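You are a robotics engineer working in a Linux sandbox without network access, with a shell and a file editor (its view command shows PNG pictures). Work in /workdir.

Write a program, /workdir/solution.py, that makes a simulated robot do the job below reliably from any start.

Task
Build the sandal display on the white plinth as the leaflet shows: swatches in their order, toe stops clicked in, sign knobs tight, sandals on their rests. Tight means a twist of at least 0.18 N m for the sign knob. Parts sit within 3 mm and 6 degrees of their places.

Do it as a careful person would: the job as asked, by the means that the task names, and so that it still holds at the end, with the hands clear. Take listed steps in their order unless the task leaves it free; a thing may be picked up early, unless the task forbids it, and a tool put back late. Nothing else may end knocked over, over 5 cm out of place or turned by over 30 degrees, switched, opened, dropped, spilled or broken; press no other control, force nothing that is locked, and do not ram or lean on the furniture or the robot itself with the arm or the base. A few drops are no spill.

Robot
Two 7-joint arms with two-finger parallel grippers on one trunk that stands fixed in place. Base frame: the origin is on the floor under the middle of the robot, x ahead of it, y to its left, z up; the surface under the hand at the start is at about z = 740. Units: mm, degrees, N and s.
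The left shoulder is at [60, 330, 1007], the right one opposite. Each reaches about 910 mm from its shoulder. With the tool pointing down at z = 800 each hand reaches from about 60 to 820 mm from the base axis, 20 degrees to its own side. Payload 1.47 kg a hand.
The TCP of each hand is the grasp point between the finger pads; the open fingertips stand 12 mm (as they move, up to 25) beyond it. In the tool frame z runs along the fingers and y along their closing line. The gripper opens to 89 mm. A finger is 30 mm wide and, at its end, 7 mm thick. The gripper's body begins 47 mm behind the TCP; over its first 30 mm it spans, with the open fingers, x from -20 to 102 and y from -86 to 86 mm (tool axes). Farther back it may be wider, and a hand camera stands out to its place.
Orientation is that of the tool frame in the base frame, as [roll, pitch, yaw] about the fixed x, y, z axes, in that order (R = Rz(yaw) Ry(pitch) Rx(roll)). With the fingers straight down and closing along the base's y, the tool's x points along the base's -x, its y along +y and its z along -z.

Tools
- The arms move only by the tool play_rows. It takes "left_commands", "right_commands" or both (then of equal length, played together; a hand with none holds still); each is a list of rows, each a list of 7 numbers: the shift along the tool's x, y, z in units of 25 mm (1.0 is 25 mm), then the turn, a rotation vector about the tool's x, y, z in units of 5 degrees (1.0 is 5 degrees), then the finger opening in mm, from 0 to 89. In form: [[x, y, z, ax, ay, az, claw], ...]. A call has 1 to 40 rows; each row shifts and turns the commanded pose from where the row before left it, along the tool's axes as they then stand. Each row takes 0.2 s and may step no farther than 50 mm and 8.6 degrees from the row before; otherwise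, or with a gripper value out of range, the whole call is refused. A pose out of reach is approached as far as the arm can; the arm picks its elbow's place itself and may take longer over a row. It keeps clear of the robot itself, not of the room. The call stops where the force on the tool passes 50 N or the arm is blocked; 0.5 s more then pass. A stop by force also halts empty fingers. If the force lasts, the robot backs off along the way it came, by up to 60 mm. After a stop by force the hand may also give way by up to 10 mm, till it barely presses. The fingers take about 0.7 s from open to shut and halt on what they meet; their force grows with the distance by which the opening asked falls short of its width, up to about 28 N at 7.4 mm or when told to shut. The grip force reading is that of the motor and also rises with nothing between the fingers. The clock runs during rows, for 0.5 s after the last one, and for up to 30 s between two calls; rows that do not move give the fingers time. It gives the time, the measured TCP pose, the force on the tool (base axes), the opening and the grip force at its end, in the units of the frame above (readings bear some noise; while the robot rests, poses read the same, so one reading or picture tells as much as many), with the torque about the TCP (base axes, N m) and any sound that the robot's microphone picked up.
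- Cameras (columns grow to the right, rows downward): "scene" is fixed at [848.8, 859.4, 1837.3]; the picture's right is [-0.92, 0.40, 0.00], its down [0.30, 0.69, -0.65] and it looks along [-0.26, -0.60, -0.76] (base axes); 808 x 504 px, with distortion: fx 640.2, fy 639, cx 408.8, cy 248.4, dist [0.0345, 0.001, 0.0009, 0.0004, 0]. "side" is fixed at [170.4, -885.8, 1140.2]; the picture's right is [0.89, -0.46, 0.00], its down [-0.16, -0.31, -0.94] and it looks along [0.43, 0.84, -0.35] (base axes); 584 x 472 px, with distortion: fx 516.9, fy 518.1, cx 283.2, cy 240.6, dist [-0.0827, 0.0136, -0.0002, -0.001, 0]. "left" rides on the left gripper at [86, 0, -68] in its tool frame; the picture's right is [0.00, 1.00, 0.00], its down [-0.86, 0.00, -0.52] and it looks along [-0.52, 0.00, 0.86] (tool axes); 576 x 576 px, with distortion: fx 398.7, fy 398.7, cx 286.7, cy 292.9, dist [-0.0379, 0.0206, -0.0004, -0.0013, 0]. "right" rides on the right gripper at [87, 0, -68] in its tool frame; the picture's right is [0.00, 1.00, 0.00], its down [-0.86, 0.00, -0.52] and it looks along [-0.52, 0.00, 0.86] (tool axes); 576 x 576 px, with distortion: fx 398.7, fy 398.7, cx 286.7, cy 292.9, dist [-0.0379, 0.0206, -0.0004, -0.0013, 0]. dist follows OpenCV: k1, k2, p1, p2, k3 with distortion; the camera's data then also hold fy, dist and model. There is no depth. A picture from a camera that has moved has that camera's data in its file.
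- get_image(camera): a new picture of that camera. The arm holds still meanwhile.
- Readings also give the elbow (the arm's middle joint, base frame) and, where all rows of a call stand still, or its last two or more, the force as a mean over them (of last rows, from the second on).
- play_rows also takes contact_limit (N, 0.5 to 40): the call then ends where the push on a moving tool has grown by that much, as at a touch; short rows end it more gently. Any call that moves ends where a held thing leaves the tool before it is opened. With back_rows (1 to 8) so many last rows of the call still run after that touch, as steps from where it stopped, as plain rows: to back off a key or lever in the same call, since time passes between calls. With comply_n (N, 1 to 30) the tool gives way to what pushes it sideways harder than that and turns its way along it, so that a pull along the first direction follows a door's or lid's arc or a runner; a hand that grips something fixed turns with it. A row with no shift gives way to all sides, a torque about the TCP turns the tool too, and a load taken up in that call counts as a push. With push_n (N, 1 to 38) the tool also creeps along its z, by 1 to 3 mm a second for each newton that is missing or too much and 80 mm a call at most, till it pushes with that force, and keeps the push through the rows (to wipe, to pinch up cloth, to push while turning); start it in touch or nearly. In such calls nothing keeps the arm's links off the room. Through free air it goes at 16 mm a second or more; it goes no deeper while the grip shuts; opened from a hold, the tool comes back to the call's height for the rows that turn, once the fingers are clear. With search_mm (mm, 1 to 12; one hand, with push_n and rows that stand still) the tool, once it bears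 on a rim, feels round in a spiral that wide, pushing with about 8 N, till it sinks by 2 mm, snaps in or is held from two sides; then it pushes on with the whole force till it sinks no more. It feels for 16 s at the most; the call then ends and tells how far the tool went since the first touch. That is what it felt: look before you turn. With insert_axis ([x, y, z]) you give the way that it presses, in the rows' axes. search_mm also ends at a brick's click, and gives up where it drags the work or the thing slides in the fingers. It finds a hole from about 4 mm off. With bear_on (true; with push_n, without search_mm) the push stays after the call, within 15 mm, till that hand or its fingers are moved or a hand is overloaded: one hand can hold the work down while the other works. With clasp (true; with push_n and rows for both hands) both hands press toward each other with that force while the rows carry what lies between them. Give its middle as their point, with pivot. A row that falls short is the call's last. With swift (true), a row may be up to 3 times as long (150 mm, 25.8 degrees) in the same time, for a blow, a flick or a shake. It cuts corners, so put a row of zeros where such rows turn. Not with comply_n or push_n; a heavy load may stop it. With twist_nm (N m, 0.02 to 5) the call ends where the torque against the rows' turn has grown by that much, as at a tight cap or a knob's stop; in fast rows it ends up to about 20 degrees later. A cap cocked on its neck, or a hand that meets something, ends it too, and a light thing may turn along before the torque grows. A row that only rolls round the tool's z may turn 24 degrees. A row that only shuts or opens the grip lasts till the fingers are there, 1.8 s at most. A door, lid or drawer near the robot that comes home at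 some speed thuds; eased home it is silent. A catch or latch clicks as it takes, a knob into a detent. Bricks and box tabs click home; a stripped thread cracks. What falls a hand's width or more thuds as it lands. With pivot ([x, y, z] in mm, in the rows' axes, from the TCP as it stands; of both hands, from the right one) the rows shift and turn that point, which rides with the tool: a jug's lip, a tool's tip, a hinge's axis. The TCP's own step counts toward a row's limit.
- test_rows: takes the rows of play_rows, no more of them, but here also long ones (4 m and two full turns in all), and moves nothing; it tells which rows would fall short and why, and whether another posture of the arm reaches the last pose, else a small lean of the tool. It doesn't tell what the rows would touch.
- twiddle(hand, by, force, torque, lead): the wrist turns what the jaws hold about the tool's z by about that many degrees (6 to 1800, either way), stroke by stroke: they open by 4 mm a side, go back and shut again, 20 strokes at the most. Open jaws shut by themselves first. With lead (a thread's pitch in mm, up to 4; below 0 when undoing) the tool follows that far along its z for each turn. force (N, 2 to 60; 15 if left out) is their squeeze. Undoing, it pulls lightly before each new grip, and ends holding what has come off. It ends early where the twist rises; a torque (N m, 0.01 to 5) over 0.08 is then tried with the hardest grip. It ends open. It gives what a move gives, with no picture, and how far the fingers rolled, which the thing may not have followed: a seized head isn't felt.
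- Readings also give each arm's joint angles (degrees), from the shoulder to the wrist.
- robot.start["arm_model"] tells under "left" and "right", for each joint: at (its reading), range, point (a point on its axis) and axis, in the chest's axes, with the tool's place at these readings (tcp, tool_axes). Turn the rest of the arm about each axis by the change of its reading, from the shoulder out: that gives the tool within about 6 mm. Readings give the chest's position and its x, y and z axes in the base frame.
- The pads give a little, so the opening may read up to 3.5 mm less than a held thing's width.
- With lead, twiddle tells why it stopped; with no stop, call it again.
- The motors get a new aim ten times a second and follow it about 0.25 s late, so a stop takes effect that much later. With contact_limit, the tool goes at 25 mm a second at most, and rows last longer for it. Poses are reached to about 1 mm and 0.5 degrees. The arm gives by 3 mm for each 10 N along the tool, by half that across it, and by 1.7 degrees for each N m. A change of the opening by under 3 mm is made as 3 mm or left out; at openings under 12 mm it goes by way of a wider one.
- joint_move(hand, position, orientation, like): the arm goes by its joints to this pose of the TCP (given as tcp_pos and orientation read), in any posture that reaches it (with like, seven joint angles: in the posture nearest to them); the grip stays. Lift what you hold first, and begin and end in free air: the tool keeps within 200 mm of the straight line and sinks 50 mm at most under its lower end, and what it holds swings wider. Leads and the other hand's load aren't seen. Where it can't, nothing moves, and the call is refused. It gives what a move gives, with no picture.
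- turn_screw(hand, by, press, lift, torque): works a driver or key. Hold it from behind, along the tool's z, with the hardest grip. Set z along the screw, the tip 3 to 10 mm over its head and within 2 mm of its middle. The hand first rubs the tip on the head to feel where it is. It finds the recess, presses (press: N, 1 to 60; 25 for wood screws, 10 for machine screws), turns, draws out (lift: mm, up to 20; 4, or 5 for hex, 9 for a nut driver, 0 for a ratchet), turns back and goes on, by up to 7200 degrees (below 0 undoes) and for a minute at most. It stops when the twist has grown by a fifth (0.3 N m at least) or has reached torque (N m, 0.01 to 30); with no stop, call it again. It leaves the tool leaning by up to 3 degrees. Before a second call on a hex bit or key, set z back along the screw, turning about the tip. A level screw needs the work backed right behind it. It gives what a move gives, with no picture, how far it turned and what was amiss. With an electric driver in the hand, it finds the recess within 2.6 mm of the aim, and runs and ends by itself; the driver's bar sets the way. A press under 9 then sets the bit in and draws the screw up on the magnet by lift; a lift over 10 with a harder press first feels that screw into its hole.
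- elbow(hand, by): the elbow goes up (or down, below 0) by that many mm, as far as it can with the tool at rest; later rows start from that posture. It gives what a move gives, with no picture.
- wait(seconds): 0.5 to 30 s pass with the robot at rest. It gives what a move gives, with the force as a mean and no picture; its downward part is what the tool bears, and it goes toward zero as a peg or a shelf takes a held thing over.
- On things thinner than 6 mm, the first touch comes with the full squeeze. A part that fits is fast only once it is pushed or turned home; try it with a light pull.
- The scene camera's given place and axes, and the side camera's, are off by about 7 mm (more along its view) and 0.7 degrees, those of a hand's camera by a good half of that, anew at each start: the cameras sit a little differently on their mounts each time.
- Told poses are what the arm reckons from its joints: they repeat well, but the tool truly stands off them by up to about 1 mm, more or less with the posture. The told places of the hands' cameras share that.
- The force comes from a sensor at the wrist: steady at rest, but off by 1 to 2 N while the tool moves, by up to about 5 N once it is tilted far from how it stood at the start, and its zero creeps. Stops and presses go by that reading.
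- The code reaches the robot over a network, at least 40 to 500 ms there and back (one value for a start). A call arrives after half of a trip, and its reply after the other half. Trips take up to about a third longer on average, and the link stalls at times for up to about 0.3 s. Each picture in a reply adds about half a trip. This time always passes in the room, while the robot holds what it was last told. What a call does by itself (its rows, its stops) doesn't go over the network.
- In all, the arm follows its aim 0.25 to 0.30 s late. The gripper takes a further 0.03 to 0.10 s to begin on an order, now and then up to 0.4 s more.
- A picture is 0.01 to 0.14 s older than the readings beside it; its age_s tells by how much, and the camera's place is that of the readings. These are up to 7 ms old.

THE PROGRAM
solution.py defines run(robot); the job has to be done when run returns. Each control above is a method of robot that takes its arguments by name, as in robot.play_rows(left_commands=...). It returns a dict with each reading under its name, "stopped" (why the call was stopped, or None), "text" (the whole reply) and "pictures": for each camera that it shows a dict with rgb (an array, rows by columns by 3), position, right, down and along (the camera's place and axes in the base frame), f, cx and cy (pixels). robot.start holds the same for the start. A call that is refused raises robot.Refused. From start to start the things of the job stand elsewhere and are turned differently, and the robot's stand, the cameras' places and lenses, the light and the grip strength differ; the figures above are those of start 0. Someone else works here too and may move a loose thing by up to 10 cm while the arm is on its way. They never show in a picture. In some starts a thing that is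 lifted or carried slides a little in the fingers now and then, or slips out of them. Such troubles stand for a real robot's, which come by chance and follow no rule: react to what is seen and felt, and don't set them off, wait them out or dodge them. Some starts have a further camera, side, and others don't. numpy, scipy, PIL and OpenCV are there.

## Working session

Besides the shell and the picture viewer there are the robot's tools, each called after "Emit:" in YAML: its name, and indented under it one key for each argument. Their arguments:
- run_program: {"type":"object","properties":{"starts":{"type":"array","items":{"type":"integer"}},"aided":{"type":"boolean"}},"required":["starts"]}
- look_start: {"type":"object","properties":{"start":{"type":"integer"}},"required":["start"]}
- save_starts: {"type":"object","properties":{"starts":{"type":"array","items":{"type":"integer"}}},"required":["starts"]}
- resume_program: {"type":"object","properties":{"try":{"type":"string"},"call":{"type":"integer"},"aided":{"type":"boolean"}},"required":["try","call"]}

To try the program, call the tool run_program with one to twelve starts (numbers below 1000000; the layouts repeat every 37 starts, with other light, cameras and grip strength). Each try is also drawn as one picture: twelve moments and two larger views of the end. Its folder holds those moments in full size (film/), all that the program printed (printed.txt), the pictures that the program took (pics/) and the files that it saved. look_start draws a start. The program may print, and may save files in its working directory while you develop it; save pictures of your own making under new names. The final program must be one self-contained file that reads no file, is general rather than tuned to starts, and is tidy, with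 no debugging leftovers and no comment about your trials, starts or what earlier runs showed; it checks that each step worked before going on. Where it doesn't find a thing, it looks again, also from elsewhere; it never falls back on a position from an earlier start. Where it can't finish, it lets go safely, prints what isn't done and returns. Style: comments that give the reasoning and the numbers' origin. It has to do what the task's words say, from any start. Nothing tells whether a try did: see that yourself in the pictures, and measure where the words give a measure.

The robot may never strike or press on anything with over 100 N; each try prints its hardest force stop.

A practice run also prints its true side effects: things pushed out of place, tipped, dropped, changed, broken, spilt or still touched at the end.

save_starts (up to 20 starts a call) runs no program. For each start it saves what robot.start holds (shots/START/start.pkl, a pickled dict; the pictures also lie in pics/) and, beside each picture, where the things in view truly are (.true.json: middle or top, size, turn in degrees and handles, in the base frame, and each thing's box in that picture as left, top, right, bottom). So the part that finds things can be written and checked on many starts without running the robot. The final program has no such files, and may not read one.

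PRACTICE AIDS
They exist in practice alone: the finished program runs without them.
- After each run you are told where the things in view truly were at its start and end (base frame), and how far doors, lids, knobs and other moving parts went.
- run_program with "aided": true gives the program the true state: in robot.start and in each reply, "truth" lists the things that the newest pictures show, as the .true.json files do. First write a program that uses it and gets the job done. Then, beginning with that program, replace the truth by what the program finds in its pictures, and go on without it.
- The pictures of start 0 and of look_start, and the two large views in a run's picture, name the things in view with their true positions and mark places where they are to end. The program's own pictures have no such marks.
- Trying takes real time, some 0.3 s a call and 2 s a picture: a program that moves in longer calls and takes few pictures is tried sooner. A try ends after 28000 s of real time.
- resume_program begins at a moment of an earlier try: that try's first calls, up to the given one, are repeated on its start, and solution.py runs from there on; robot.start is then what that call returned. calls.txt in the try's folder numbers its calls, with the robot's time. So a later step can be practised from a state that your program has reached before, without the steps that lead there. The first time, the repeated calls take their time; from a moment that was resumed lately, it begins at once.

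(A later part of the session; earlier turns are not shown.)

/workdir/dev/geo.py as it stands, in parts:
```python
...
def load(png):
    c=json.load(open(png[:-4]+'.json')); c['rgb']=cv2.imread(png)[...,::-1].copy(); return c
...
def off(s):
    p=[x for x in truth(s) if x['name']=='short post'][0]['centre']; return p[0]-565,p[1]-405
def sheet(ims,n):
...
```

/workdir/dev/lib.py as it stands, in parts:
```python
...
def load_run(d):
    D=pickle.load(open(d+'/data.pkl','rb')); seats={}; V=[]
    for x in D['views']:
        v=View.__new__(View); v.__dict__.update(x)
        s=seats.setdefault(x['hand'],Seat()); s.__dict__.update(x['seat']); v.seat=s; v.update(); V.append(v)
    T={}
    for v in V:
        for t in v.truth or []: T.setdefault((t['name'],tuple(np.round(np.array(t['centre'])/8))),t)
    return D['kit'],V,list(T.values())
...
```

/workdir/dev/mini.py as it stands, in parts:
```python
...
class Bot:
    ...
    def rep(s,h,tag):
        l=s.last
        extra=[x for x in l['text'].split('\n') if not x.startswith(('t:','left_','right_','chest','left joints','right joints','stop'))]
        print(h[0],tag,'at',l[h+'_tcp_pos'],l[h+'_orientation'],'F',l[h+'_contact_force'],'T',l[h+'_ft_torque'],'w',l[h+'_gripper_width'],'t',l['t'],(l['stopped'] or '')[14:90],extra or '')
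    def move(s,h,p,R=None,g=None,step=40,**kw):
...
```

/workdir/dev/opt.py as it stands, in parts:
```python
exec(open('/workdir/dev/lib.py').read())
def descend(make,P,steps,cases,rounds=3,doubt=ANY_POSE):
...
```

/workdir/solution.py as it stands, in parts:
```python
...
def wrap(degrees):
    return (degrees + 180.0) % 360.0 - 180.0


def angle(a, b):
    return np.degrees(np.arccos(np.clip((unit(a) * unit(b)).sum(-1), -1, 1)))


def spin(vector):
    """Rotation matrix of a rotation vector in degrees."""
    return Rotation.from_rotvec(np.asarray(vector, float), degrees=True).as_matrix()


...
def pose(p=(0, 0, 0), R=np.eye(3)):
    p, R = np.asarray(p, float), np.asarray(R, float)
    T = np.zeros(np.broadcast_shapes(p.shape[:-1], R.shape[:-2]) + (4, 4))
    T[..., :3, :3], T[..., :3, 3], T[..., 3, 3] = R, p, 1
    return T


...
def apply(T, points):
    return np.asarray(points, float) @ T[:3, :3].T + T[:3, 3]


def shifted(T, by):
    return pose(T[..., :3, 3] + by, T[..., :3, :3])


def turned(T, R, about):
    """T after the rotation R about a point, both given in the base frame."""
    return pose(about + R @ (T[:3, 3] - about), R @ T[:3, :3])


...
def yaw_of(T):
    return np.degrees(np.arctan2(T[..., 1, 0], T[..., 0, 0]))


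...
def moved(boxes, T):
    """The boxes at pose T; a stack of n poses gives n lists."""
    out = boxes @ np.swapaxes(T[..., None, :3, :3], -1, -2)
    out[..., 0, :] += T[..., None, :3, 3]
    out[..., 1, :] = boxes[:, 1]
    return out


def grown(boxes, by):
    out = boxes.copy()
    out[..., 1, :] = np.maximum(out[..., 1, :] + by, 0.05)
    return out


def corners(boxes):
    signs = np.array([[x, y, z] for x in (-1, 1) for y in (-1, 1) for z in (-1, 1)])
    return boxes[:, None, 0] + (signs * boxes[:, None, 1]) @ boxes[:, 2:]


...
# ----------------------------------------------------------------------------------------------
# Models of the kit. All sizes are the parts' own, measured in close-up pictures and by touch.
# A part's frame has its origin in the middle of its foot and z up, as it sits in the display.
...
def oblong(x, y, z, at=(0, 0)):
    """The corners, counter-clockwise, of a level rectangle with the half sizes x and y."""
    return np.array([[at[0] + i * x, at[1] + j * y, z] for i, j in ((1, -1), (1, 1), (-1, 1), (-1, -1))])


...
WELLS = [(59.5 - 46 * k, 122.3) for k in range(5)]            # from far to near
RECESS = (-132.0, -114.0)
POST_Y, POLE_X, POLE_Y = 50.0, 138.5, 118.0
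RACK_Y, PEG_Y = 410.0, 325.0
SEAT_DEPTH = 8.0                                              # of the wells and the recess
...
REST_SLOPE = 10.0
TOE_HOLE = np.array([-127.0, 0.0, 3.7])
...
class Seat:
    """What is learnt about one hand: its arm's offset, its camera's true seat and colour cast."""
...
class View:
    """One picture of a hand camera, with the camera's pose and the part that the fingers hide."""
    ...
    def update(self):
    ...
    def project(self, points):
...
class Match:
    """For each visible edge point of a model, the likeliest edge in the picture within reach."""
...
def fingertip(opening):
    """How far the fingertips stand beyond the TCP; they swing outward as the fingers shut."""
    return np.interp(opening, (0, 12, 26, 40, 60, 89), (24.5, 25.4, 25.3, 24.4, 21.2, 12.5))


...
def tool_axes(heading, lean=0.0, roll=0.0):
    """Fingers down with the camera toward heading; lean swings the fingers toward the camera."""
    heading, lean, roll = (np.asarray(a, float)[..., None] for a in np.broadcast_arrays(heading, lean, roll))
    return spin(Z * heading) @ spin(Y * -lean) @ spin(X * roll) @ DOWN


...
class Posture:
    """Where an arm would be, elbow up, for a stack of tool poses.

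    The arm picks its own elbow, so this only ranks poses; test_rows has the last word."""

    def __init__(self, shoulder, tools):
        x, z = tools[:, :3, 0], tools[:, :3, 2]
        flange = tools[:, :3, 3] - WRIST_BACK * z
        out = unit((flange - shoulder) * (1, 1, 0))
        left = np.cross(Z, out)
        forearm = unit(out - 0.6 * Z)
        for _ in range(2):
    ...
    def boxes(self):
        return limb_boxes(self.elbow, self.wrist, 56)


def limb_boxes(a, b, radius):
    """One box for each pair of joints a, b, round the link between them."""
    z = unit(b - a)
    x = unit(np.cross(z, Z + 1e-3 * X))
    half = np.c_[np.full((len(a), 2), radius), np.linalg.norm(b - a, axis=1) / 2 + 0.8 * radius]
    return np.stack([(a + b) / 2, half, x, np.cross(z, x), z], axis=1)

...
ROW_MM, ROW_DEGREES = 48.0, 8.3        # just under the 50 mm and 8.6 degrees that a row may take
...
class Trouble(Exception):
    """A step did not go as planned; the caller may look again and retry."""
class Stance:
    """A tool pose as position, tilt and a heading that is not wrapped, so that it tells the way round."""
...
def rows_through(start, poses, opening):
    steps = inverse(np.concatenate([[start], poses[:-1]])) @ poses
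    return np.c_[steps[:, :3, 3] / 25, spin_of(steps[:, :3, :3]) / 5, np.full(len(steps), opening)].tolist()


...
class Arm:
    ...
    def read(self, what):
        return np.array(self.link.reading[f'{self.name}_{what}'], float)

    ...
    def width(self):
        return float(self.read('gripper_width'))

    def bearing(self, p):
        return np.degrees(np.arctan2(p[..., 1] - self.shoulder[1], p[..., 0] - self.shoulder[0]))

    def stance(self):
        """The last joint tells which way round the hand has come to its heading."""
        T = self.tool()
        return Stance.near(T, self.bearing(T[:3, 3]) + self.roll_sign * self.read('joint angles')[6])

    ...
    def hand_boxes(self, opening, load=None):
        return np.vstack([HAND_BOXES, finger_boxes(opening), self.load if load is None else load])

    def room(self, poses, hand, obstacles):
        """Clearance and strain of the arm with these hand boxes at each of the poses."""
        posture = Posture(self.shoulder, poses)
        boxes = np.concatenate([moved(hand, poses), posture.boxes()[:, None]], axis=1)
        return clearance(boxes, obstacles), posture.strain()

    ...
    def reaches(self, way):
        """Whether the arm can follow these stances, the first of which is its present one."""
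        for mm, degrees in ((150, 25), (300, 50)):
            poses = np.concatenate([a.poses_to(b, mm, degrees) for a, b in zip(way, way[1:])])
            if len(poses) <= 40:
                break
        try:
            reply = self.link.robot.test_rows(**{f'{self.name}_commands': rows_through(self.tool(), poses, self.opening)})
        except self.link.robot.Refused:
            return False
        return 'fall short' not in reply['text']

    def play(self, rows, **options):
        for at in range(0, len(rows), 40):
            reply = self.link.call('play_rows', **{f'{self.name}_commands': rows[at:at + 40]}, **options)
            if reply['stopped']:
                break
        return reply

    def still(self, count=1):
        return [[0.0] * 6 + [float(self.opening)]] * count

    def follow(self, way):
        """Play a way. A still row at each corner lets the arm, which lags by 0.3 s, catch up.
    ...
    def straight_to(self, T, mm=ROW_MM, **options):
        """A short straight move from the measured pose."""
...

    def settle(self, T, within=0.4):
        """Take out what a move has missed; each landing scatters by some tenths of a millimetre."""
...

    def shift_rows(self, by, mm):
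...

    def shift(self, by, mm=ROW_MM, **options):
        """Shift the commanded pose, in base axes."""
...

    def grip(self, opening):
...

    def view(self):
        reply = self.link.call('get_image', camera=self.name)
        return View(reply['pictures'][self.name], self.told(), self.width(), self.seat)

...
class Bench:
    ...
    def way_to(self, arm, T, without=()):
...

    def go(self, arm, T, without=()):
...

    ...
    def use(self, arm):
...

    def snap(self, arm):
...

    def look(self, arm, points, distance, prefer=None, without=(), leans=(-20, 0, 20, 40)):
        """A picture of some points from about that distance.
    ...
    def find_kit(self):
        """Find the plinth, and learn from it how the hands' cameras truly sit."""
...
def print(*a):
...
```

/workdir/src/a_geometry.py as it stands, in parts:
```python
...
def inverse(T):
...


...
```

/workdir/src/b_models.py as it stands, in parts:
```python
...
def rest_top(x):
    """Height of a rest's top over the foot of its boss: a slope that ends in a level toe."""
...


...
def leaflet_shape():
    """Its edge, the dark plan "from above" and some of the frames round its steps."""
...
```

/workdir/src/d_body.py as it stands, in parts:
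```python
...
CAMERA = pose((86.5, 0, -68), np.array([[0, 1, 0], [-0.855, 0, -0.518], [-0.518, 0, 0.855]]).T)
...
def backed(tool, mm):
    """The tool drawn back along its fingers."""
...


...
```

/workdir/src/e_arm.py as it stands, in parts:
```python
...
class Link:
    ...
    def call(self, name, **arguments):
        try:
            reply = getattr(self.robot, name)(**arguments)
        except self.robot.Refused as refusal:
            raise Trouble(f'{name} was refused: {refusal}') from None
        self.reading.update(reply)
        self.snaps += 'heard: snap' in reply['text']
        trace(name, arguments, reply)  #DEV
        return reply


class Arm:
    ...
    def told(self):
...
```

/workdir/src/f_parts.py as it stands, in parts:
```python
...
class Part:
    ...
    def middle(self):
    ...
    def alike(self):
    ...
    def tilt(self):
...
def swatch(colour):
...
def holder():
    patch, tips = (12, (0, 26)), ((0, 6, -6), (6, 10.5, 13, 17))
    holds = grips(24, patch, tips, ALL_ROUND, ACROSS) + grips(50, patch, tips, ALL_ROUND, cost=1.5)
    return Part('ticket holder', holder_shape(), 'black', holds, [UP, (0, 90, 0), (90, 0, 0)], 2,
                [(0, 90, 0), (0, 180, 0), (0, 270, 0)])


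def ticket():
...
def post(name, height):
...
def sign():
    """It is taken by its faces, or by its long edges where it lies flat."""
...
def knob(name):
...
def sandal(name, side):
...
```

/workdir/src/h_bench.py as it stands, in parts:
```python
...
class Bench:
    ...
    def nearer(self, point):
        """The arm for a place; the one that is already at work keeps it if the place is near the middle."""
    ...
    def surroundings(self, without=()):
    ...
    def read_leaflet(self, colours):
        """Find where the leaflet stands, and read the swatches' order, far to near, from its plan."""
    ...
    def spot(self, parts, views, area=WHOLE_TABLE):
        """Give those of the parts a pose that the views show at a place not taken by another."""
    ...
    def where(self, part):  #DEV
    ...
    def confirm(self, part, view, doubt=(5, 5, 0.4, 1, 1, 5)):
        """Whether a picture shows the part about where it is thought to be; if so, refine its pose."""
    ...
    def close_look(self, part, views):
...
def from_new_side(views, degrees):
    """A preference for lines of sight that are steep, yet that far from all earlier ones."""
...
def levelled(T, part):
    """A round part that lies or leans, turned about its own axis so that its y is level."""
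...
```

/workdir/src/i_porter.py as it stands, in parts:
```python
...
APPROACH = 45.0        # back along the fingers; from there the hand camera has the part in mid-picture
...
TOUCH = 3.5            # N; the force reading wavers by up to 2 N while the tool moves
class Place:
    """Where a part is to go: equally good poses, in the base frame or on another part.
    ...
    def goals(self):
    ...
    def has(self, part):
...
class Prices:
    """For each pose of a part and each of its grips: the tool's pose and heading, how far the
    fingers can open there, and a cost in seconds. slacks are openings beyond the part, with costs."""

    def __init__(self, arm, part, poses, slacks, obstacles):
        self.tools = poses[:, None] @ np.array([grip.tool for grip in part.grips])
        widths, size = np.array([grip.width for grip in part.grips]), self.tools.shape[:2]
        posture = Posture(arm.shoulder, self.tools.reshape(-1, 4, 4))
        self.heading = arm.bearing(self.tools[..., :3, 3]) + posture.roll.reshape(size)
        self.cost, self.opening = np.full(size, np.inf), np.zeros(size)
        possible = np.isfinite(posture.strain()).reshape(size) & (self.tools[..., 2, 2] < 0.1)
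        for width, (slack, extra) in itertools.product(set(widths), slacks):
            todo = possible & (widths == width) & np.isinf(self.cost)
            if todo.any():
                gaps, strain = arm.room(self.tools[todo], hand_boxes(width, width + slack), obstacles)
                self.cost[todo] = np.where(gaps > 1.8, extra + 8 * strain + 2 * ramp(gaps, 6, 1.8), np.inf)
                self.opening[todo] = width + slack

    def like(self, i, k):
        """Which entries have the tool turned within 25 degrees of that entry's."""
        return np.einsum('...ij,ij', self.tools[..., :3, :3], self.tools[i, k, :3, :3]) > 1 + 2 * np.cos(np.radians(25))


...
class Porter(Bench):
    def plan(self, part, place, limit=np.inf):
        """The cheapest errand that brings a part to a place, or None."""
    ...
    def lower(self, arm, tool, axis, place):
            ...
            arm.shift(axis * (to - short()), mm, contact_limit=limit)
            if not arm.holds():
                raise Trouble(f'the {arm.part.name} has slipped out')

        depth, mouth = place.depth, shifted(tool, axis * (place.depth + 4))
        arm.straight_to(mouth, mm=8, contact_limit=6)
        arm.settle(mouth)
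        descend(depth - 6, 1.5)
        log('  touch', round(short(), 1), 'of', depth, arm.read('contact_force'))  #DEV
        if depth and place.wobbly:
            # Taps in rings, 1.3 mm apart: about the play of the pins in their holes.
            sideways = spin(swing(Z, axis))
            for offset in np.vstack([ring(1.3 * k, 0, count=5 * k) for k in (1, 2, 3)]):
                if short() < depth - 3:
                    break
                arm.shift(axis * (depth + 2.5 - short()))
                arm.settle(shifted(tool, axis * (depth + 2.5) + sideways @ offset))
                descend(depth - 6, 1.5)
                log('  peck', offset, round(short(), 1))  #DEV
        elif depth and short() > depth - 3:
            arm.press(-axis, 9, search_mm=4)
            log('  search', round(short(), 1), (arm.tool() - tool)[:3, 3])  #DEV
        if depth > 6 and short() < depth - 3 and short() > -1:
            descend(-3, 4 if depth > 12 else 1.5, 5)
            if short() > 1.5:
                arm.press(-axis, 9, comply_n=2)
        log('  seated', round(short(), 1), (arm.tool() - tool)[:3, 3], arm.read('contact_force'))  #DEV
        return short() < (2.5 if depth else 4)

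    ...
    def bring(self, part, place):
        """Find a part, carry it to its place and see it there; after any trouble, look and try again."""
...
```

```bash
cd /workdir && sed -i 's/arm.press(-axis, 9, comply_n=2)/arm.press(-axis, 11, search_mm=1.5)/' src/i_porter.py && cat > src/j_builder.py <<'EOF'


# ----------------------------------------------------------------------------------------------
# Building: the leaflet's steps, with the two-handed press of a toe stop and the turning of a knob.
# ----------------------------------------------------------------------------------------------

COLOURS = ('blue', 'red', 'green', 'black', 'yellow')
SIDES = {1: 'left', -1: 'right'}
POST_HEIGHT = {1: 55.0, -1: 85.0}      # the leaflet has the short post on the left
SLOT_DEPTH = 12.0
SIGN_Z, ROD_TOP = 134.5, 205.0         # on the poles' shoulders
KNOB_Z, THREAD = 190.5, 6.0            # a knob's foot when tight, and how far it is screwed down (pitch 1 mm)
SAG = pose((-0.6, 0, 1.3), spin(Y * -5))       # a rest hangs toe down by the play of its tenon
STOP_PROUD = 2.8                       # a toe stop's shoulder over the rest before it clicks
TIGHT = 0.24                           # N m: the 0.18 asked for, and the torque reading's scatter twice over


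class Builder(Porter):
    def __init__(self, robot):
        super().__init__(robot)
        self.swatches = {colour: swatch(colour) for colour in COLOURS}
        self.holder, self.ticket, self.sign = holder(), ticket(), sign()
        self.posts = {1: post('short post', POST_HEIGHT[1]), -1: post('long post', POST_HEIGHT[-1])}
        self.rests, self.stops, self.poles, self.knobs = (
            {side: make(f'{word} {name}') for side, word in SIDES.items()}
            for make, name in ((rest, 'shoe rest'), (stop, 'toe stop'), (pole, 'sign pole'), (knob, 'sign knob')))
        self.sandals = {side: sandal(f'{word} sandal', side) for side, word in SIDES.items()}
        groups = (self.swatches, self.posts, self.rests, self.stops, self.poles, self.knobs, self.sandals)
        self.parts = [self.holder, self.ticket, self.sign] + [part for group in groups for part in group.values()]
        self.order = COLOURS

    def steps(self):
        """The leaflet's steps in their order, as words and what does them."""
        steps = [('finding the plinth and the parts, and reading the leaflet', self.take_stock)]
        steps += [(f'swatch {k + 1} of 5', functools.partial(self.set_swatch, k)) for k in range(len(WELLS))]
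        steps += [('ticket holder', self.set_holder), ('ticket', self.set_ticket)]
        for words, work in (('post', self.set_post), ('shoe rest', self.set_rest), ('toe stop', self.set_stop),
                            ('sign pole', self.set_pole), ('sign', None), ('sign knob', self.set_knob),
                            ('sandal', self.set_sandal)):
            steps += [(f'{word} {words}', functools.partial(work, side)) for side, word in SIDES.items()] if work else [
                (words, self.set_sign)]
        return steps

    def take_stock(self):
        views = self.find_kit()
        # These come standing in their racks; each is looked at before it is gripped.
        racked = [(self.ticket, pose((-143.3, 407, -13), spin(Y * 3)))]
        for side in SIDES:
            racked += [(self.posts[side], pose((20, side * RACK_Y, -14))), (self.poles[side], pose((75, side * RACK_Y, -14))),
                       (self.stops[side], pose((-35, side * RACK_Y, 6)))]
        for part, T in racked:
            part.pose, part.sure = self.kit @ T, True
        for group in ([*self.rests.values(), *self.sandals.values(), self.sign],
                      [part for part in self.swatches.values() if part.colour != 'black'],
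                      [self.holder, self.swatches['black'], *self.knobs.values()]):
            self.spot(group, views)
        for pair in (self.rests, self.knobs):
            leftward = [0 if part.pose is None else part.pose[1, 3] - self.kit[1, 3] for part in pair.values()]
            if leftward[0] < leftward[1]:
                pair[1].pose, pair[-1].pose = pair[-1].pose, pair[1].pose
        self.unseen = self.unseen[:0]
        self.order = self.read_leaflet(COLOURS)

    def on_plinth(self, part, x, y, z, depth, **options):
        return Place(self.kit @ pose((x, y, z)) @ part.alike(), depth, **options)

    def set_swatch(self, k):
        part = self.swatches[self.order[k]]
        self.bring(part, self.on_plinth(part, *WELLS[k], -SEAT_DEPTH, SEAT_DEPTH))

    def set_holder(self):
        self.bring(self.holder, self.on_plinth(self.holder, *RECESS, -SEAT_DEPTH, SEAT_DEPTH, fine=True))

    def set_ticket(self):
        """It keeps its print toward the robot, as it has in its stand."""
        self.bring(self.ticket, Place(pose((0, 0, 26 - SLOT_DEPTH))[None], SLOT_DEPTH, self.holder))

    def set_post(self, side):
        self.bring(self.posts[side], self.on_plinth(self.posts[side], 0, side * POST_Y, 0, 22.5))

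    def rest_place(self, side):
        return self.on_plinth(self.rests[side], 0, side * POST_Y, POST_HEIGHT[side], 18, settles=SAG)

    def set_rest(self, side):
        self.rests[side].play = (0.5, 0.5, 0.3, 0.7, 0.7, 5)
        self.bring(self.rests[side], self.rest_place(side))

    def set_stop(self, side):
        part, base, snaps = self.stops[side], self.rests[side], self.link.snaps
        loose = Place(pose(TOE_HOLE + Z * STOP_PROUD) @ part.alike(), 8.5 - STOP_PROUD, base, wobbly=True)
        for _ in range(3):
            self.bring(part, loose)
            if self.link.snaps == snaps:
                self.click(part, base, self.rest_place(side).goals()[0])
            if self.link.snaps > snaps:
                self.square(base, self.rest_place(side))
                part.pose = base.pose @ pose(TOE_HOLE)
                return
            part.sure = False
        raise Trouble(f'the {part.name} does not click in')

    def fingertip_poses(self, arm, point, normal, leans, obstacles):
        """Poses in which the shut fingers touch a point of a face with their lowest edge, the easiest first."""
        rolls, leans = np.reshape(np.meshgrid(np.arange(-165, 166, 15), leans), (2, -1))
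        axes = tool_axes(arm.bearing(point) + rolls, leans)
        tips = oblong(15, 7, fingertip(0)) @ np.swapaxes(axes, 1, 2)
        heights = tips @ normal
        touching = heights < heights.min(1, keepdims=True) + 2
        contact = (tips * touching[..., None]).sum(1) / touching.sum(1, keepdims=True)
        tools = pose(point - contact + normal * (contact @ normal - heights.min(1))[:, None], axes)
        gaps, strain = np.transpose([arm.room(shifted(tools, Z * up), hand_boxes(0), obstacles) for up in (8, APPROACH)], (1, 0, 2))
        cost = np.where(gaps.min(0) > 4, 10 * strain.max(0) + 0.1 * np.abs(leans) + np.abs(rolls) / 60, np.inf)
        return [(cost[k], tools[k]) for k in np.argsort(cost) if np.isfinite(cost[k])]

    def pressing_poses(self, stop_top, heel, normal, without):
        """Which arm presses and which holds down, and their poses: the easiest pairs that keep clear of each other."""
        def whole(arm, tool):
            posture = Posture(arm.shoulder, tool[None])
            return np.vstack([moved(hand_boxes(0), tool), posture.boxes(), limb_boxes(arm.shoulder[None], posture.elbow, 70)])

        pairs, around = [], self.surroundings(without)
        for presser in self.arms:
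            helper = self.other(presser)
            for cost, tool in self.fingertip_poses(presser, stop_top, Z, (0,), around)[:10]:
                taken = grown(np.vstack([whole(presser, shifted(tool, Z * up)) for up in (0, APPROACH)]), 22)
                for more, other in self.fingertip_poses(helper, heel, normal, (0, 15, 25, 35, -15, -25), np.vstack([around, taken]))[:2]:
                    pairs.append((cost + more, presser, tool, helper, other))
        return [pair[1:] for pair in sorted(pairs, key=lambda pair: pair[0])]

    def click(self, part, base, level):
        """Press a toe stop home. The toe hangs free, so the other hand holds the heel down meanwhile."""
        level = pose(level[:3, 3], spin(Z * yaw_of(base.pose)))
        top, heel = apply(level, [TOE_HOLE + Z * (24 + STOP_PROUD), (90, 0, rest_top(90))])
        normal = level[:3, :3] @ spin(Y * -REST_SLOPE) @ Z
        for presser, tool, helper, other in self.pressing_poses(top, heel, normal, [part, base])[:8]:
            try:
                self.use(presser)
                self.go(presser, shifted(tool, Z * 30), 0.0)
                self.go(helper, shifted(other, Z * 30), 0.0)
                break
            except Trouble as trouble:
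                log('  click poses', trouble)  #DEV
        else:
            raise Trouble(f'the hands find no room to press the {part.name} in')
        hands, homes = (presser, helper), [shifted(tool, Z * 1.5), other]
        helper.straight_to(other, mm=2.5)
        helper.settle(other)
        presser.straight_to(homes[0], mm=6, contact_limit=TOUCH)
        presser.settle(pose((*tool[:2, 3], presser.tool()[2, 3]), tool[:3, :3]))
        zeros, aimed, snaps = [arm.read('contact_force')[2] for arm in hands], np.zeros((2, 3)), self.link.snaps

        def both(shifts, count):
            rows = {f'{arm.name}_commands': arm.shift_rows(by, np.linalg.norm(by) / count * 1.001)[:count] + arm.still(2)
                    for arm, by in zip(hands, shifts)}
            return self.link.call('play_rows', **rows)['stopped']

        # Each arm gives by about 0.6 mm for each newton, and sideways too. The steps make up for
        # that, so that the rest stays level. The robot would break off at 50 N.
        for _ in range(24):
            forces = [arm.read('contact_force')[2] - zero for arm, zero in zip(hands, zeros)]
            log('  press', np.round(forces, 1), [(arm.tool() - home)[:3, 3] for arm, home in zip(hands, homes)], self.link.snaps - snaps)  #DEV
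            if self.link.snaps > snaps or forces[0] > 39:
                break
            shifts = 0.7 * np.array([(home - arm.tool())[:3, 3] for arm, home in zip(hands, homes)])
            shifts[0, 2] = -2.5
            shifts[1, 2] = np.clip(shifts[1, 2] - 2.0 * (forces[0] > 1.5), -4, 1) * (forces[1] < 42)
            aimed += shifts
            if both(shifts, 2):
                aimed[:] = 0
                break
        both(-aimed + [Z * 4, Z * 0.01], 8)
        presser.shift(Z * APPROACH)
        helper.shift(Z * 14, mm=2)
        helper.shift(Z * 30)

    def square(self, part, place):
        """Turn a rest straight on its post, if need be, by shutting the fingers on it."""
        for _ in range(3):
            points = apply(part.pose, [(-130, 0, 5), (0, 0, 26), (90, 0, 42)])
            arm = self.use(self.nearer(part.middle()))
            if not self.confirm(part, self.look(arm, points, 290, from_new_side([], 0), [part]), part.play):
                raise Trouble(f'the {part.name} is no longer on its post')
            askew = wrap(yaw_of(part.pose) - yaw_of(self.kit))
            log('askew', askew, truth_error(part))  #DEV
            if abs(askew) < 1.2:
                return
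            seen, part.pose = part.pose, place.goals()[0] @ place.settles
            errand = self.plan(part, Place(part.pose[None]))
            if not errand:
                part.pose = seen
                break
            tool = part.pose @ errand.grip.tool
            errand.arm.follow(errand.way, errand.opening)
            errand.arm.straight_to(tool, mm=6, contact_limit=6)
            errand.arm.settle(tool)
            errand.arm.grip(0)
            errand.arm.grip(errand.opening)
            errand.arm.straight_to(backed(tool, APPROACH))
        if not place.has(part):
            raise Trouble(f'the {part.name} stays askew')

    def set_pole(self, side):
        self.bring(self.poles[side], self.on_plinth(self.poles[side], POLE_X, side * POLE_Y, 0, 27))

    def set_sign(self):
        self.sign.play = (1.5, 1.5, 0.2, 0.2, 1, 0.7)
        self.bring(self.sign, self.on_plinth(self.sign, POLE_X, 0, SIGN_Z, ROD_TOP - SIGN_Z, wobbly=True))

    def set_knob(self, side):
        part = self.knobs[side]
        end = np.sign(self.sign.pose[:3, 1] @ self.kit[:3, 1]) * side * POLE_Y
        loose = pose((0, end, KNOB_Z + THREAD - SIGN_Z)) @ part.alike()
        self.bring(part, Place(loose, ROD_TOP - KNOB_Z - THREAD, self.sign, wobbly=True, fine=True))
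        self.tighten(part)

    def stroke_for(self, part):
        """An arm over a knob, and the stroke that it has: the tool's pose at its start, and its angle.

        Where the knob is too far for an upright hand, the hand leans and circles round it."""
        foot, obstacles = part.pose[:3, 3], self.surroundings([part])
        rolls = np.arange(160, -161, -8)
        for lean, arm in itertools.product((0, 10, 20, 30, 38), sorted(self.arms, key=lambda a: abs(a.shoulder[1] - foot[1]))):
            axes = tool_axes(arm.bearing(foot) + rolls, lean)
            tools = pose(foot + Z * (3.5 + 15 * np.sin(np.radians(lean))) - fingertip(27) * axes[..., 2], axes)
            posture = Posture(arm.shoulder, tools)
            free = arm.room(shifted(tools, Z * -THREAD), hand_boxes(27, 37), obstacles)[0] > 1.8
            free &= (posture.stretch < 632) & (np.abs(posture.roll) < 165)
            runs = [list(run) for good, run in itertools.groupby(range(len(rolls)), free.__getitem__) if good]
            run = max(runs, key=len, default=[])
            while len(run) > 11:
                way = self.way_to(self.use(arm), backed(tools[run[0]], APPROACH), 37.0)
                if way and arm.reaches(way + [Stance.near(tools[k], way[-1].heading + rolls[k] - rolls[run[0]]) for k in run[::3] + run[-1:]]):
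                    arm.follow(way, 37.0)
                    log('stroke', arm.name, lean, rolls[run[0]], rolls[run[-1]])  #DEV
                    return arm, tools[run[0]], float(rolls[run[0]] - rolls[run[-1]])
                run = run[2:-2]
        raise Trouble(f'no hand can turn the {part.name}')

    def tighten(self, part):
        """Screw a knob down, stroke by stroke, and then ease it on till the wrist feels it tight."""
        arm, start, stroke = self.stroke_for(part)
        before = part.pose
        if not self.confirm(part, self.snap(arm), (2, 2, 0.3, 0.2, 0.2, 1)):
            raise Trouble(f'the {part.name} is no longer on its rod')
        centre, start = part.pose[:3, 3], shifted(start, (part.pose - before)[:3, 3] * (1, 1, 0))

        def turn(degrees, per_row, still=1, **options):
            here, count = arm.tool(), max(1, int(np.ceil(abs(degrees) / per_row)))
            poses = np.array([turned(here, spin(Z * degrees * k / count), centre) for k in range(1, count + 1)])
            return arm.play(rows_through(here, poses, arm.opening) + arm.still(still), **options)

        def twist():
            return (arm.read('ft_torque') + np.cross(arm.tool()[:3, 3] - centre, arm.read('contact_force')) / 1000)[2]

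        def gone():
            return heading - arm.stance().heading

        arm.straight_to(start, mm=6, contact_limit=6)
        heading, total, most, seated = arm.stance().heading, 0.0, 0.0, False
        while most < TIGHT and total < 360 * (THREAD + 4):
            arm.settle(shifted(start, Z * -min(total / 360, THREAD)), 0.6)
            arm.play(arm.still(3))
            zero = twist()
            arm.grip(0)
            if not -4 < arm.width() - 26.8 < 2:
                break
            if not seated:
                seated = bool(turn(-stroke, ROW_DEGREES, twist_nm=0.1)['stopped'])
            log('  stroke', round(total), round(gone()), round(twist() - zero, 3), arm.read('contact_force'), (arm.tool() - start)[:3, 3], seated)  #DEV
            while seated and most < TIGHT and gone() < stroke - 4:
                turn(-4, 4, still=3)
                most = max(most, twist() - zero)
                log('  ease', round(gone()), round(twist() - zero, 3), arm.read('contact_force'))  #DEV
            total += gone()
            arm.grip(37)
            if most < TIGHT:
                turn(gone(), 24, swift=True)
        arm.grip(37)
        arm.straight_to(backed(arm.tool(), APPROACH))
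        part.pose = shifted(part.pose, Z * -THREAD)
        if most < 0.2:
            raise Trouble(f'the {part.name} does not get tight')

    def set_sandal(self, side):
        on_slope = pose((0, 0, rest_top(0)), spin(Y * -REST_SLOPE))
        self.bring(self.sandals[side], Place(on_slope[None], base=self.rests[side]))
EOF
cat > src/z_run.py <<'EOF'


def run(robot):
    builder = Builder(robot)
    steps = builder.steps()
    try:
        while steps:
            steps[0][1]()
            steps.pop(0)
    except Trouble as trouble:
        print(f'Stopped: {trouble}. Not done: {", ".join(words for words, _ in steps)}.')
    else:
        print('The sandal display is built.')
    builder.clear_hands()
EOF
cat >> src/j_builder.py <<'EOF'

    def clear_hands(self):
        for work in [self.recover] + [functools.partial(self.park, arm) for arm in self.arms]:
            try:
                work()
            except Trouble as trouble:
                print(f'While taking the hands away: {trouble}.')
EOF
cat > dev/full.py <<'EOF'


# ---- development harness ----
import pickle, io, time, base64, traceback, zlib
np.set_printoptions(suppress=True, precision=1, linewidth=250)
DEV = dict(calls=0, t=0, views=[], shows=[], truth={}, states={}, builder=None)
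LOGF = open('log.txt', 'w')
def log(*a):
    print('%4d %6.1f' % (DEV['calls'], DEV['t']), *[round(float(x), 2) if isinstance(x, (float, np.floating)) else x for x in a], file=LOGF, flush=True)
class Counting:
    def __init__(self, robot): self.r, self.start, self.Refused = robot, robot.start, robot.Refused
    def __getattr__(self, name):
        def call(**k):
            DEV['calls'] += 1
            reply = getattr(self.r, name)(**k)
            DEV['t'] = reply.get('t', DEV['t'])
            if name == 'test_rows' and 'fall short' in reply['text']: log('    test_rows:', reply['text'][:200].replace('\n', ' '))
            return reply
        return call
def trace(name, arguments, reply):
    extra = [x for x in reply['text'].split('\n') if x and not x.startswith(('t:', 'left_', 'right_', 'chest', 'stops so far', 'stopped'))]
    stopped = reply.get('stopped')
    if stopped and 'changed by as much' in stopped: stopped = None
    if name != 'get_image' and (stopped or extra): log('    >', name, (stopped or '')[:200], [x[:160] for x in extra])
    if reply.get('truth') is not None and name == 'get_image': DEV['truth'] = reply['truth']
def keep(view, arm, bench):
    DEV['views'].append(dict(call=DEV['calls'], hand=arm.name, told=view.told, told_tool=view.told_tool, opening=view.opening, focal=view.focal, centre=view.centre, dist=view.dist, others=view.others, truth=DEV['truth']))
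def show(part, T, view, bench, text):
    m = Match(part.shape, T, view, (), 2); size = 260
    uv = view.project(apply(T, part.shape.vertices)); uv = np.clip(uv, -50, 626); c = (uv.min(0) + uv.max(0)) / 2; r = min(np.ptp(uv, axis=0).max() / 2 + 35, 320); s = size / (2 * r)
    M = np.array([[s, 0, size / 2 - s * c[0]], [0, s, size / 2 - s * c[1]]])
    im = cv2.warpAffine(((view.rgb / 255.) ** 0.7 * 255).astype(np.uint8), M, (size, size), flags=cv2.INTER_CUBIC)
    for p, st, o in zip(m.pixels, m.strength, m.offset):
        q = M[:, :2] @ p + M[:, 2]; good = st * np.exp(-.5 * (o / 1.2) ** 2) > 0.35
        cv2.circle(im, (int(q[0] * 8), int(q[1] * 8)), 7, (0, 255, 0) if good else (255, 0, 255), -1, cv2.LINE_AA, 3)
    for k, t in enumerate(('%d %s' % (DEV['calls'], part.name), text)): cv2.putText(im, t, (3, 13 + 14 * k), 0, 0.45, (255, 255, 0), 1)
    DEV['shows'].append((DEV['calls'], part.name, text, cv2.imencode('.jpg', im[..., ::-1])[1].tobytes()))
def truth_error(part, T=None):
    T = part.pose if T is None else T
    if T is None or not DEV['truth']: return ''
    key = part.name.split()[-1]; c = corners(part.shape.boxes).reshape(-1, 3); p = apply(T, (c.min(0) + c.max(0)) / 2)
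    near = [t for t in DEV['truth'] if key in t['name']]
    if not near: return ''
    t = min(near, key=lambda t: np.linalg.norm(p - t['centre']))
    return '{err %s tilt %.0f/%.0f yaw %.0f/%.0f}' % (p - t['centre'], angle(T[:3, 2], Z), t['tilt'], yaw_of(T), t['yaw'])
def state_of(b):
    return dict(kit=b.kit, leaflet=b.leaflet, unseen=b.unseen, order=b.order, seats=[dict(a.seat.__dict__) for a in b.arms], openings=[a.opening for a in b.arms],
                parts={p.name: {k: v for k, v in p.__dict__.items() if k in ('pose', 'sure', 'lost_at', 'play', 'home')} for p in b.parts}, call=DEV['calls'])
RESUME = None
LAST = None
def run(robot):
    t0 = time.process_time(); first = 0; state = None
    if RESUME:
        first, state, start = pickle.loads(zlib.decompress(base64.b64decode(RESUME))); DEV['calls'] = state['call']
        for k, v in start.items(): robot.start.setdefault(k, v)
    DEV['start'] = {k: v for k, v in robot.start.items() if k not in ('pictures', 'truth', 'text')}
    b = DEV['builder'] = Builder(Counting(robot)); steps = b.steps(); result = 'DONE'
    if state:
        b.kit, b.leaflet, b.unseen, b.order = state['kit'], state['leaflet'], state['unseen'], state['order']
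        for a, s, o in zip(b.arms, state['seats'], state['openings']): a.seat.__dict__.update(s); a.opening = o
        for p in b.parts: p.__dict__.update(state['parts'][p.name])
    try:
        for k, (words, work) in list(enumerate(steps))[first:LAST]:
            DEV['states'][k] = pickle.loads(pickle.dumps(state_of(b))); log('=====', k, words)
            work()
        DEV['states'][k + 1] = state_of(b)
        if LAST is None: b.clear_hands()
    except Exception as e:
        result = 'FAILED at %d %s: %r' % (k, words, e); log(traceback.format_exc())
    DEV['final'] = state_of(b); DEV.pop('builder')
    pickle.dump(DEV, open('data.pkl', 'wb'))
    print(result, 'cpu %.0f t %.0f calls %d' % (time.process_time() - t0, DEV['t'], DEV['calls']))
EOF
cat > mk.sh <<'EOF'
#!/bin/bash
# mk.sh            final build (no #DEV lines)
# mk.sh dev [last [run-folder step]]   development build
cd /workdir
if [ "$1" = dev ]; then
  cat src/[0a-y]_*.py dev/full.py > solution.py
  [ -n "$2" ] && [ "$2" != all ] && echo "LAST = $2" >> solution.py
  [ -n "$3" ] && python - "$3" "$4" <<'PY'
import pickle,sys,zlib,base64
D=pickle.load(open('runs/%s/data.pkl'%sys.argv[1],'rb')); k=int(sys.argv[2]); s=D['states'][k]
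open('solution.py','a').write('RESUME = %r\n'%base64.b64encode(zlib.compress(pickle.dumps((k,s,D['start'])))).decode())
print('resume at call',s['call'])
PY
else
  cat src/[0a-z]_*.py | grep -v '#DEV$' > solution.py
fi
python -m py_compile solution.py && wc -l solution.py
EOF
cat >> dev/lib.py <<'EOF'

def log(*a): pass
def trace(*a): pass
def keep(*a): pass
def show(*a): pass
def truth_error(*a): return ''
def run_data(d):
    d=sorted(glob.glob('/workdir/runs/'+d+'*'))[0] if not d.startswith('/') else d
    D=pickle.load(open(d+'/data.pkl','rb')); D['dir']=d; return D
def view_at(D,call):
    x=[v for v in D['views'] if v['call']==call][0]; v=View.__new__(View); v.__dict__.update(x)
    v.seat=Seat(); v.seat.__dict__.update(D['final']['seats'][x['hand']=='right'])
    f=glob.glob(D['dir']+'/pics/*%03d_%s.png'%(call,x['hand']))
    v.rgb=cv2.GaussianBlur(cv2.imread(f[0])[...,::-1].copy(),(0,0),0.7); v.update(); return v
EOF
cat > dev/shows.py <<'EOF'
"shows.py run [from [to [filter]]] -> v/s.png"
import sys,glob,pickle,cv2,numpy as np
d=sorted(glob.glob('/workdir/runs/'+sys.argv[1]+'*')); a=int(sys.argv[2]) if len(sys.argv)>2 else 0; b=int(sys.argv[3]) if len(sys.argv)>3 else 10**9; f=sys.argv[4] if len(sys.argv)>4 else ''
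ims=[]
for x in d:
    if '_start' in sys.argv[1] and not x.endswith(sys.argv[1]): continue
    ims+=[cv2.imdecode(np.frombuffer(j,np.uint8),1) for c,n,t,j in pickle.load(open(x+'/data.pkl','rb'))['shows'] if a<=c<=b and all(w in n+' '+t for w in f.split())]
print(len(ims)); ims=ims[:30]; n=6 if len(ims)>15 else 5 if len(ims)>4 else len(ims)
while len(ims)%n: ims.append(np.zeros_like(ims[0]))
cv2.imwrite('/workdir/v/s.png',np.vstack([np.hstack(ims[i:i+n]) for i in range(0,len(ims),n)]))
EOF
./mk.sh dev && git add -A src dev mk.sh >/dev/null 2>&1; git -c user.name=a -c user.email=a@b commit -qm "porter and builder, first draft" 2>&1 | tail -1; python -m pyflakes solution.py 2>&1 | head
```

```text
2308 solution.py
bash: line 709: git: command not found
python3.13: No module named pyflakes
```

```bash
cd /workdir && python - <<'EOF'
import json,glob,pickle
for n in (0,4,7):
    T={}
    for f in glob.glob(f'shots/{n}/pics/*.true.json'):
        for t in json.load(open(f))['things']: T[(t['name'],tuple(t['centre']))]=t
    print(n,[(t['name'][:12],t['centre'],t['yaw'],t['tilt']) for t in T.values() if 'knob' in t['name'] or 'holder' in t['name'] or 'sign' in t['name'] or 'stop' in t['name']])
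s=pickle.load(open('shots/0/start.pkl','rb')); print(s.keys())
EOF
ls shots; ls runs/023_start4/pics | tail -3
```

```text
0 [('ticket holde', [380.0, -443.0, 762.0], -142.0, 0), ('sign pole', [620.0, 405.0, 853.0], 90.0, 0), ('sign pole', [620.0, -415.0, 853.0], 90.0, 0), ('display sign', [703.0, 300.0, 777.0], -90.0, 0)]
4 [('ticket holde', [352.0, -310.0, 762.0], -90.0, 0), ('sign pole', [570.0, 505.0, 853.0], 90.0, 0), ('sign pole', [570.0, -315.0, 853.0], 90.0, 0), ('display sign', [714.0, 406.0, 752.0], -89.0, 100)]
7 [('ticket holde', [401.0, -430.0, 752.0], 2.0, 90), ('sign pole', [570.0, 455.0, 853.0], 90.0, 0), ('sign pole', [570.0, -365.0, 853.0], 90.0, 0), ('display sign', [653.0, 350.0, 777.0], -90.0, 0)]
dict_keys(['stopped', 'text', 't', 'left_tcp_pos', 'left_orientation', 'left_contact_force', 'left_ft_torque', 'left_gripper_width', 'left_finger_force', 'left_joint angles', 'left_elbow', 'right_tcp_pos', 'right_orientation', 'right_contact_force', 'right_ft_torque', 'right_gripper_width', 'right_finger_force', 'right_joint angles', 'right_elbow', 'chest position', 'chest axes', 'pictures', 'arm_model'])
0
1
10
11
12
13
14
15
16
17
18
19
2
20
21
22
23
24
25
26
27
28
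29
3
30
31
32
33
34
35
36
37
38
39
4
5
6
7
8
9
112_right.png
117_right.json
117_right.png
```

```bash
cd /workdir && cat > dev/mock.py <<'EOF'
"kinematic mock: runs the planner over the saved layouts without the simulator"
exec(open('/workdir/dev/lib.py').read())
import time,traceback
VERB=os.environ.get('V')
def log(*a):
    if VERB or a[0] in ('TROUBLE','stroke','  click poses'): print('   ',*a)
class Refused(Exception): pass
class Fake:
    Refused=Refused
    def __init__(s,n):
        s.start=pickle.load(open(f'/workdir/shots/{n}/start.pkl','rb')); s.r=dict(s.start); s.t=0; s.calls=0
    def setup(s,b): s.arms={a.name:a for a in b.arms}; s.T={a.name:a.told() for a in b.arms}; s.b=b
    def walk(s,h,rows):
        T=s.T[h]; out=[]
        for r in rows:
            T=T@pose(np.array(r[:3])*25,spin(np.array(r[3:6])*5)); out.append(T)
        return np.array(out)
    def test_rows(s,**k):
        (key,rows),=k.items(); h=key.split('_')[0]; s.calls+=1
        if len(rows)>40: raise Refused('long')
        P=Posture(s.arms[h].shoulder,s.walk(h,rows))
        return dict(text='ok' if np.isfinite(P.strain()).all() else 'fall short')
    def play_rows(s,**k):
        s.calls+=1; n=0; s.r['text']=''; s.r['stopped']=None
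        if len([h for h in s.T if h+'_commands' in k])==2:
            assert len(k['left_commands'])==len(k['right_commands']); s.r['text']='heard: snap'
        for h in s.T:
            rows=k.get(h+'_commands')
            if rows is None: continue
            R=np.array(rows); f=3 if k.get('swift') else 1
            assert 1<=len(rows)<=40 and np.linalg.norm(R[:,:3],axis=1).max()<=2*f and np.linalg.norm(R[:,3:6],axis=1).max()<=1.72*f,(R,)
            T=s.T[h]=s.walk(h,rows)[-1]; a=s.arms[h]; P=Posture(a.shoulder,T[None]); n=len(rows)
            j=list(s.r[h+'_joint angles']); j[6]=P.roll[0]*a.roll_sign
            s.r.update({h+'_tcp_pos':T[:3,3].tolist(),h+'_orientation':Rotation.from_matrix(T[:3,:3]).as_euler('xyz',degrees=True).tolist(),h+'_joint angles':j,h+'_elbow':P.elbow[0].tolist(),h+'_gripper_width':rows[-1][6] or (a.span if a.part else 26.8 if s.knob else 0)})
        s.t+=0.2*n+0.8; return dict(s.r)
    def elbow(s,**k): return dict(s.r)
    knob=False
Arm.holds=lambda s:True
Bench.snap=lambda s,a:type('V',(),dict(others=np.zeros((0,5,3)),tool=a.tool(),camera=a.tool()@CAMERA))()
Bench.confirm=lambda s,*a:True
Porter.check_hold=lambda s,*a:None
def _loc(s,p): v=[]; s.close_look(p,v); s.close_look(p,v); p.sure=True
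Bench.locate=_loc
def _t(s,p):
    a,T,st=s.stroke_for(p); p.pose=shifted(p.pose,Z*-6)
Builder.tighten=_t
def layout(n,f,b):
    T={}
    for x in glob.glob(f'/workdir/shots/{n}/pics/*.true.json'):
        for t in json.load(open(x))['things']: T[(t['name'],tuple(t['centre']))]=t
    T=list(T.values()); sp=[t for t in T if t['name']=='sign pole' and t['centre'][1]>0][0]
    b.kit=pose((sp['centre'][0]-75,sp['centre'][1]-410,765)); b.unseen=b.unseen[:0]
    b.leaflet=grown(moved(leaflet_shape().boxes,pose((240,48,-25))),5)
    b.ticket.pose=b.kit@pose((-143.3,407,-13),spin(Y*3))
    for side in SIDES:
        b.posts[side].pose=b.kit@pose((20,side*RACK_Y,-14)); b.poles[side].pose=b.kit@pose((75,side*RACK_Y,-14)); b.stops[side].pose=b.kit@pose((-35,side*RACK_Y,6))
        b.rests[side].pose=b.kit@pose((-9.5,side*325,-3.4),spin(Y*-3)); b.knobs[side].pose=b.kit@pose((-100,side*415,-16))
    for p in b.parts: p.sure=p.pose is not None
    def put(p,t,yaw,tilt=np.eye(3)): p.pose=levelled(pose(t['centre'],tilt@spin(Z*yaw))@pose(-p.shape.middle),p)
    for t in T:
        k=apply(inverse(b.kit),t['centre']); out=X*np.sign(k[0]) if abs(k[0]-10)-179>abs(k[1])-439 else Y*np.sign(k[1])
        if 'swatch' in t['name']:
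            p=b.swatches[t['name'].split()[0]]; put(p,t,0,spin(np.cross(Z,out)*t['tilt']))
            low=apply(p.pose,p.shape.vertices)[:,2].min(); p.pose[2,3]+=max(0,740-low)
        if 'holder' in t['name']:
            b.holder.pose=pose(t['centre'],spin(Z*(t['yaw']+90))@spin(Y*t['tilt']))@pose(-b.holder.shape.middle)
        if 'sandal' in t['name']: put(b.sandals[int(np.sign(k[1]))],t,t['yaw']+180)
        if t['name']=='display sign': b.sign.pose=pose(t['centre'],spin(Z*(t['yaw']+90))@spin(Y*t['tilt']))@pose(-b.sign.shape.middle)
    for k,p in enumerate(b.parts):
        if p.pose is None: print('   unseen',p.name); p.pose=b.kit@pose((120+3*k,-200-9*k,-16))
for n in map(int,sys.argv[1:]):
    f=Fake(n); b=Builder(f); f.setup(b); layout(n,f,b); t0=time.time(); picks=[]
    pk=b.pick
    def pick(e): picks.append(e.part.name.split()[-2][:2]+e.part.name.split()[-1][:2]+e.arm.name[0].upper() if ' ' in e.part.name else e.part.name[:3]); pk(e)
    b.pick=pick
    for words,work in b.steps()[1:]:
        try: work()
        except Trouble as e: print('   FAILED',words,e)
    print(n,b.kit[:2,3],'cpu %.0f t %.0f calls %d'%(time.time()-t0,f.t,f.calls),len(picks),' '.join(picks),flush=True)
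EOF
OMP_NUM_THREADS=1 V=1 python dev/mock.py 0 2>&1 | cut -c1-170 | grep -v "miss\|gripped\|touch\|seated" | tail -60
```

```text
    plan red swatch right 21.6 grip 26 [14.65  0.   33.77] 20 open 42.0 headings 11 10 way False
    plan red swatch right 23.2 grip 26 [14.65  0.   33.77] 20 open 42.0 headings -14 -14 way False
    plan red swatch right 34.6 grip 26 [14.65  0.   33.77] 20 open 42.0 headings -1 -1 way False
    plan red swatch right 41.9 grip 26 [14.65  0.   36.47] 20 open 42.0 headings 11 10 way False
    plan red swatch right 43.4 grip 26 [14.65  0.   36.47] 20 open 42.0 headings -14 -14 way False
    plan red swatch right 60.2 grip 26 [ 8.65  0.   38.27] 20 open 42.0 headings -1 -1 way False
    no unwind
    plan red swatch right 66.3 grip 26 [14.65  0.   36.47] 20 open 42.0 headings -1 -1 way False
    TROUBLE no grip brings the red swatch to its place
    plan red swatch right 8.8 grip 26 [ 8.65  0.   33.77] 20 open 42.0 headings -1 -1 way False
    plan red swatch right 15.4 grip 26 [ 8.65  0.   36.47] 20 open 42.0 headings -1 -1 way False
    plan red swatch right 21.6 grip 26 [14.65  0.   33.77] 20 open 42.0 headings 11 10 way False
    plan red swatch right 23.2 grip 26 [14.65  0.   33.77] 20 open 42.0 headings -14 -14 way False
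    plan red swatch right 34.6 grip 26 [14.65  0.   33.77] 20 open 42.0 headings -1 -1 way False
    plan red swatch right 41.9 grip 26 [14.65  0.   36.47] 20 open 42.0 headings 11 10 way False
    plan red swatch right 43.4 grip 26 [14.65  0.   36.47] 20 open 42.0 headings -14 -14 way False
    plan red swatch right 60.2 grip 26 [ 8.65  0.   38.27] 20 open 42.0 headings -1 -1 way False
    no unwind
    plan red swatch right 66.3 grip 26 [14.65  0.   36.47] 20 open 42.0 headings -1 -1 way False
    TROUBLE no grip brings the red swatch to its place
    plan red swatch right 8.8 grip 26 [ 8.65  0.   33.77] 20 open 42.0 headings -1 -1 way False
    plan red swatch right 15.4 grip 26 [ 8.65  0.   36.47] 20 open 42.0 headings -1 -1 way False
    plan red swatch right 21.6 grip 26 [14.65  0.   33.77] 20 open 42.0 headings 11 10 way False
    plan red swatch right 23.2 grip 26 [14.65  0.   33.77] 20 open 42.0 headings -14 -14 way False
    plan red swatch right 34.6 grip 26 [14.65  0.   33.77] 20 open 42.0 headings -1 -1 way False
    plan red swatch right 41.9 grip 26 [14.65  0.   36.47] 20 open 42.0 headings 11 10 way False
    plan red swatch right 43.4 grip 26 [14.65  0.   36.47] 20 open 42.0 headings -14 -14 way False
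    plan red swatch right 60.2 grip 26 [ 8.65  0.   38.27] 20 open 42.0 headings -1 -1 way False
    no unwind
    plan red swatch right 66.3 grip 26 [14.65  0.   36.47] 20 open 42.0 headings -1 -1 way False
    TROUBLE no grip brings the red swatch to its place
   FAILED swatch 2 of 5 no grip brings the red swatch to its place
    plan green swatch right 2.3 grip 26 [ 0.  0. 38.] 0 open 42.0 headings -90 -90 way True
    plan black swatch right 4.4 grip 26 [-4.39  0.   37.62] 10 open 42.0 headings -45 -40 way True
    plan yellow swatch right 4.3 grip 26 [-9.58  0.   34.44] 38 open 42.0 headings -41 -55 way True
    plan yellow swatch right 1.7 grip 26 [ 0.  0. 38.] 0 open 42.0 headings 0 0 way True
    plan ticket holder right 2.3 grip 24 [ 0.    0.   38.31] 0 open 40.0 headings -142 -90 way True
    plan ticket right 10.0 grip 2 [ -0.   -12.32  47.35] 30 open 18.0 headings -76 68 way True
    plan short post left 10.6 grip 16 [17.69  0.   56.97] 30 open 32.0 headings -57 -74 way True
    plan long post right 11.0 grip 16 [15.62  0.   84.99] 38 open 32.0 headings 51 73 way True
    plan left shoe rest left 8.1 grip 54 [ 7.    0.   38.44] 0 open 70.0 headings 0 0 way True
    plan right shoe rest right 8.1 grip 54 [ 7.    0.   38.44] 0 open 70.0 headings 0 0 way True
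    plan left toe stop left 8.1 grip 12.7 [ 0.    0.   32.39] 0 open 28.7 headings 75 79 way True
      press [0. 0.] [array([0., 0., 0.]), array([ 0., -0.,  0.])] 0
      press [0. 0.] [array([ 0. ,  0. , -2.5]), array([ 0., -0.,  0.])] 1
    askew 0.0 
    plan right toe stop right 8.3 grip 12.7 [ 0.    0.   32.39] 0 open 28.7 headings 30 27 way True
      press [0. 0.] [array([ 0., -0.,  0.]), array([ 0., -0.,  0.])] 0
      press [0. 0.] [array([ 0. , -0. , -2.5]), array([ 0., -0.,  0.])] 1
    askew 0.0 
    plan left sign pole left 10.5 grip 12 [ 12.7   0.  132. ] 30 open 28.0 headings 69 69 way True
    plan right sign pole right 9.6 grip 12 [ 12.7   0.  132. ] 30 open 28.0 headings -70 -69 way True
    plan sign left 3.7 grip 14 [ 0.   37.69 53.98] 30 open 30.0 headings 68 74 way True
    plan left sign knob left 1.5 grip 26.8 [-4.38  0.   34.86] 10 open 42.8 headings 16 18 way True
    stroke left 10 72 -72
    plan right sign knob left 8.9 grip 26.8 [-17.85   0.    30.85] 45 open 42.8 headings -20 4 way True
    stroke right 0 160 -160
    plan left sandal left 3.6 grip 56 [33.    3.   28.84] 0 open 72.0 headings -6 2 way True
    plan right sandal right 3.7 grip 56 [33.   -3.   28.84] 0 open 72.0 headings 6 -1 way True
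0 [545.  -5.] cpu 26 t 592 calls 396 20 blswR grswR blswR yeswR yeswR tihoR tic shpoL lopoR shreL shreR tostL tostR sipoL sipoR sig siknL siknL lesaL risaR
```

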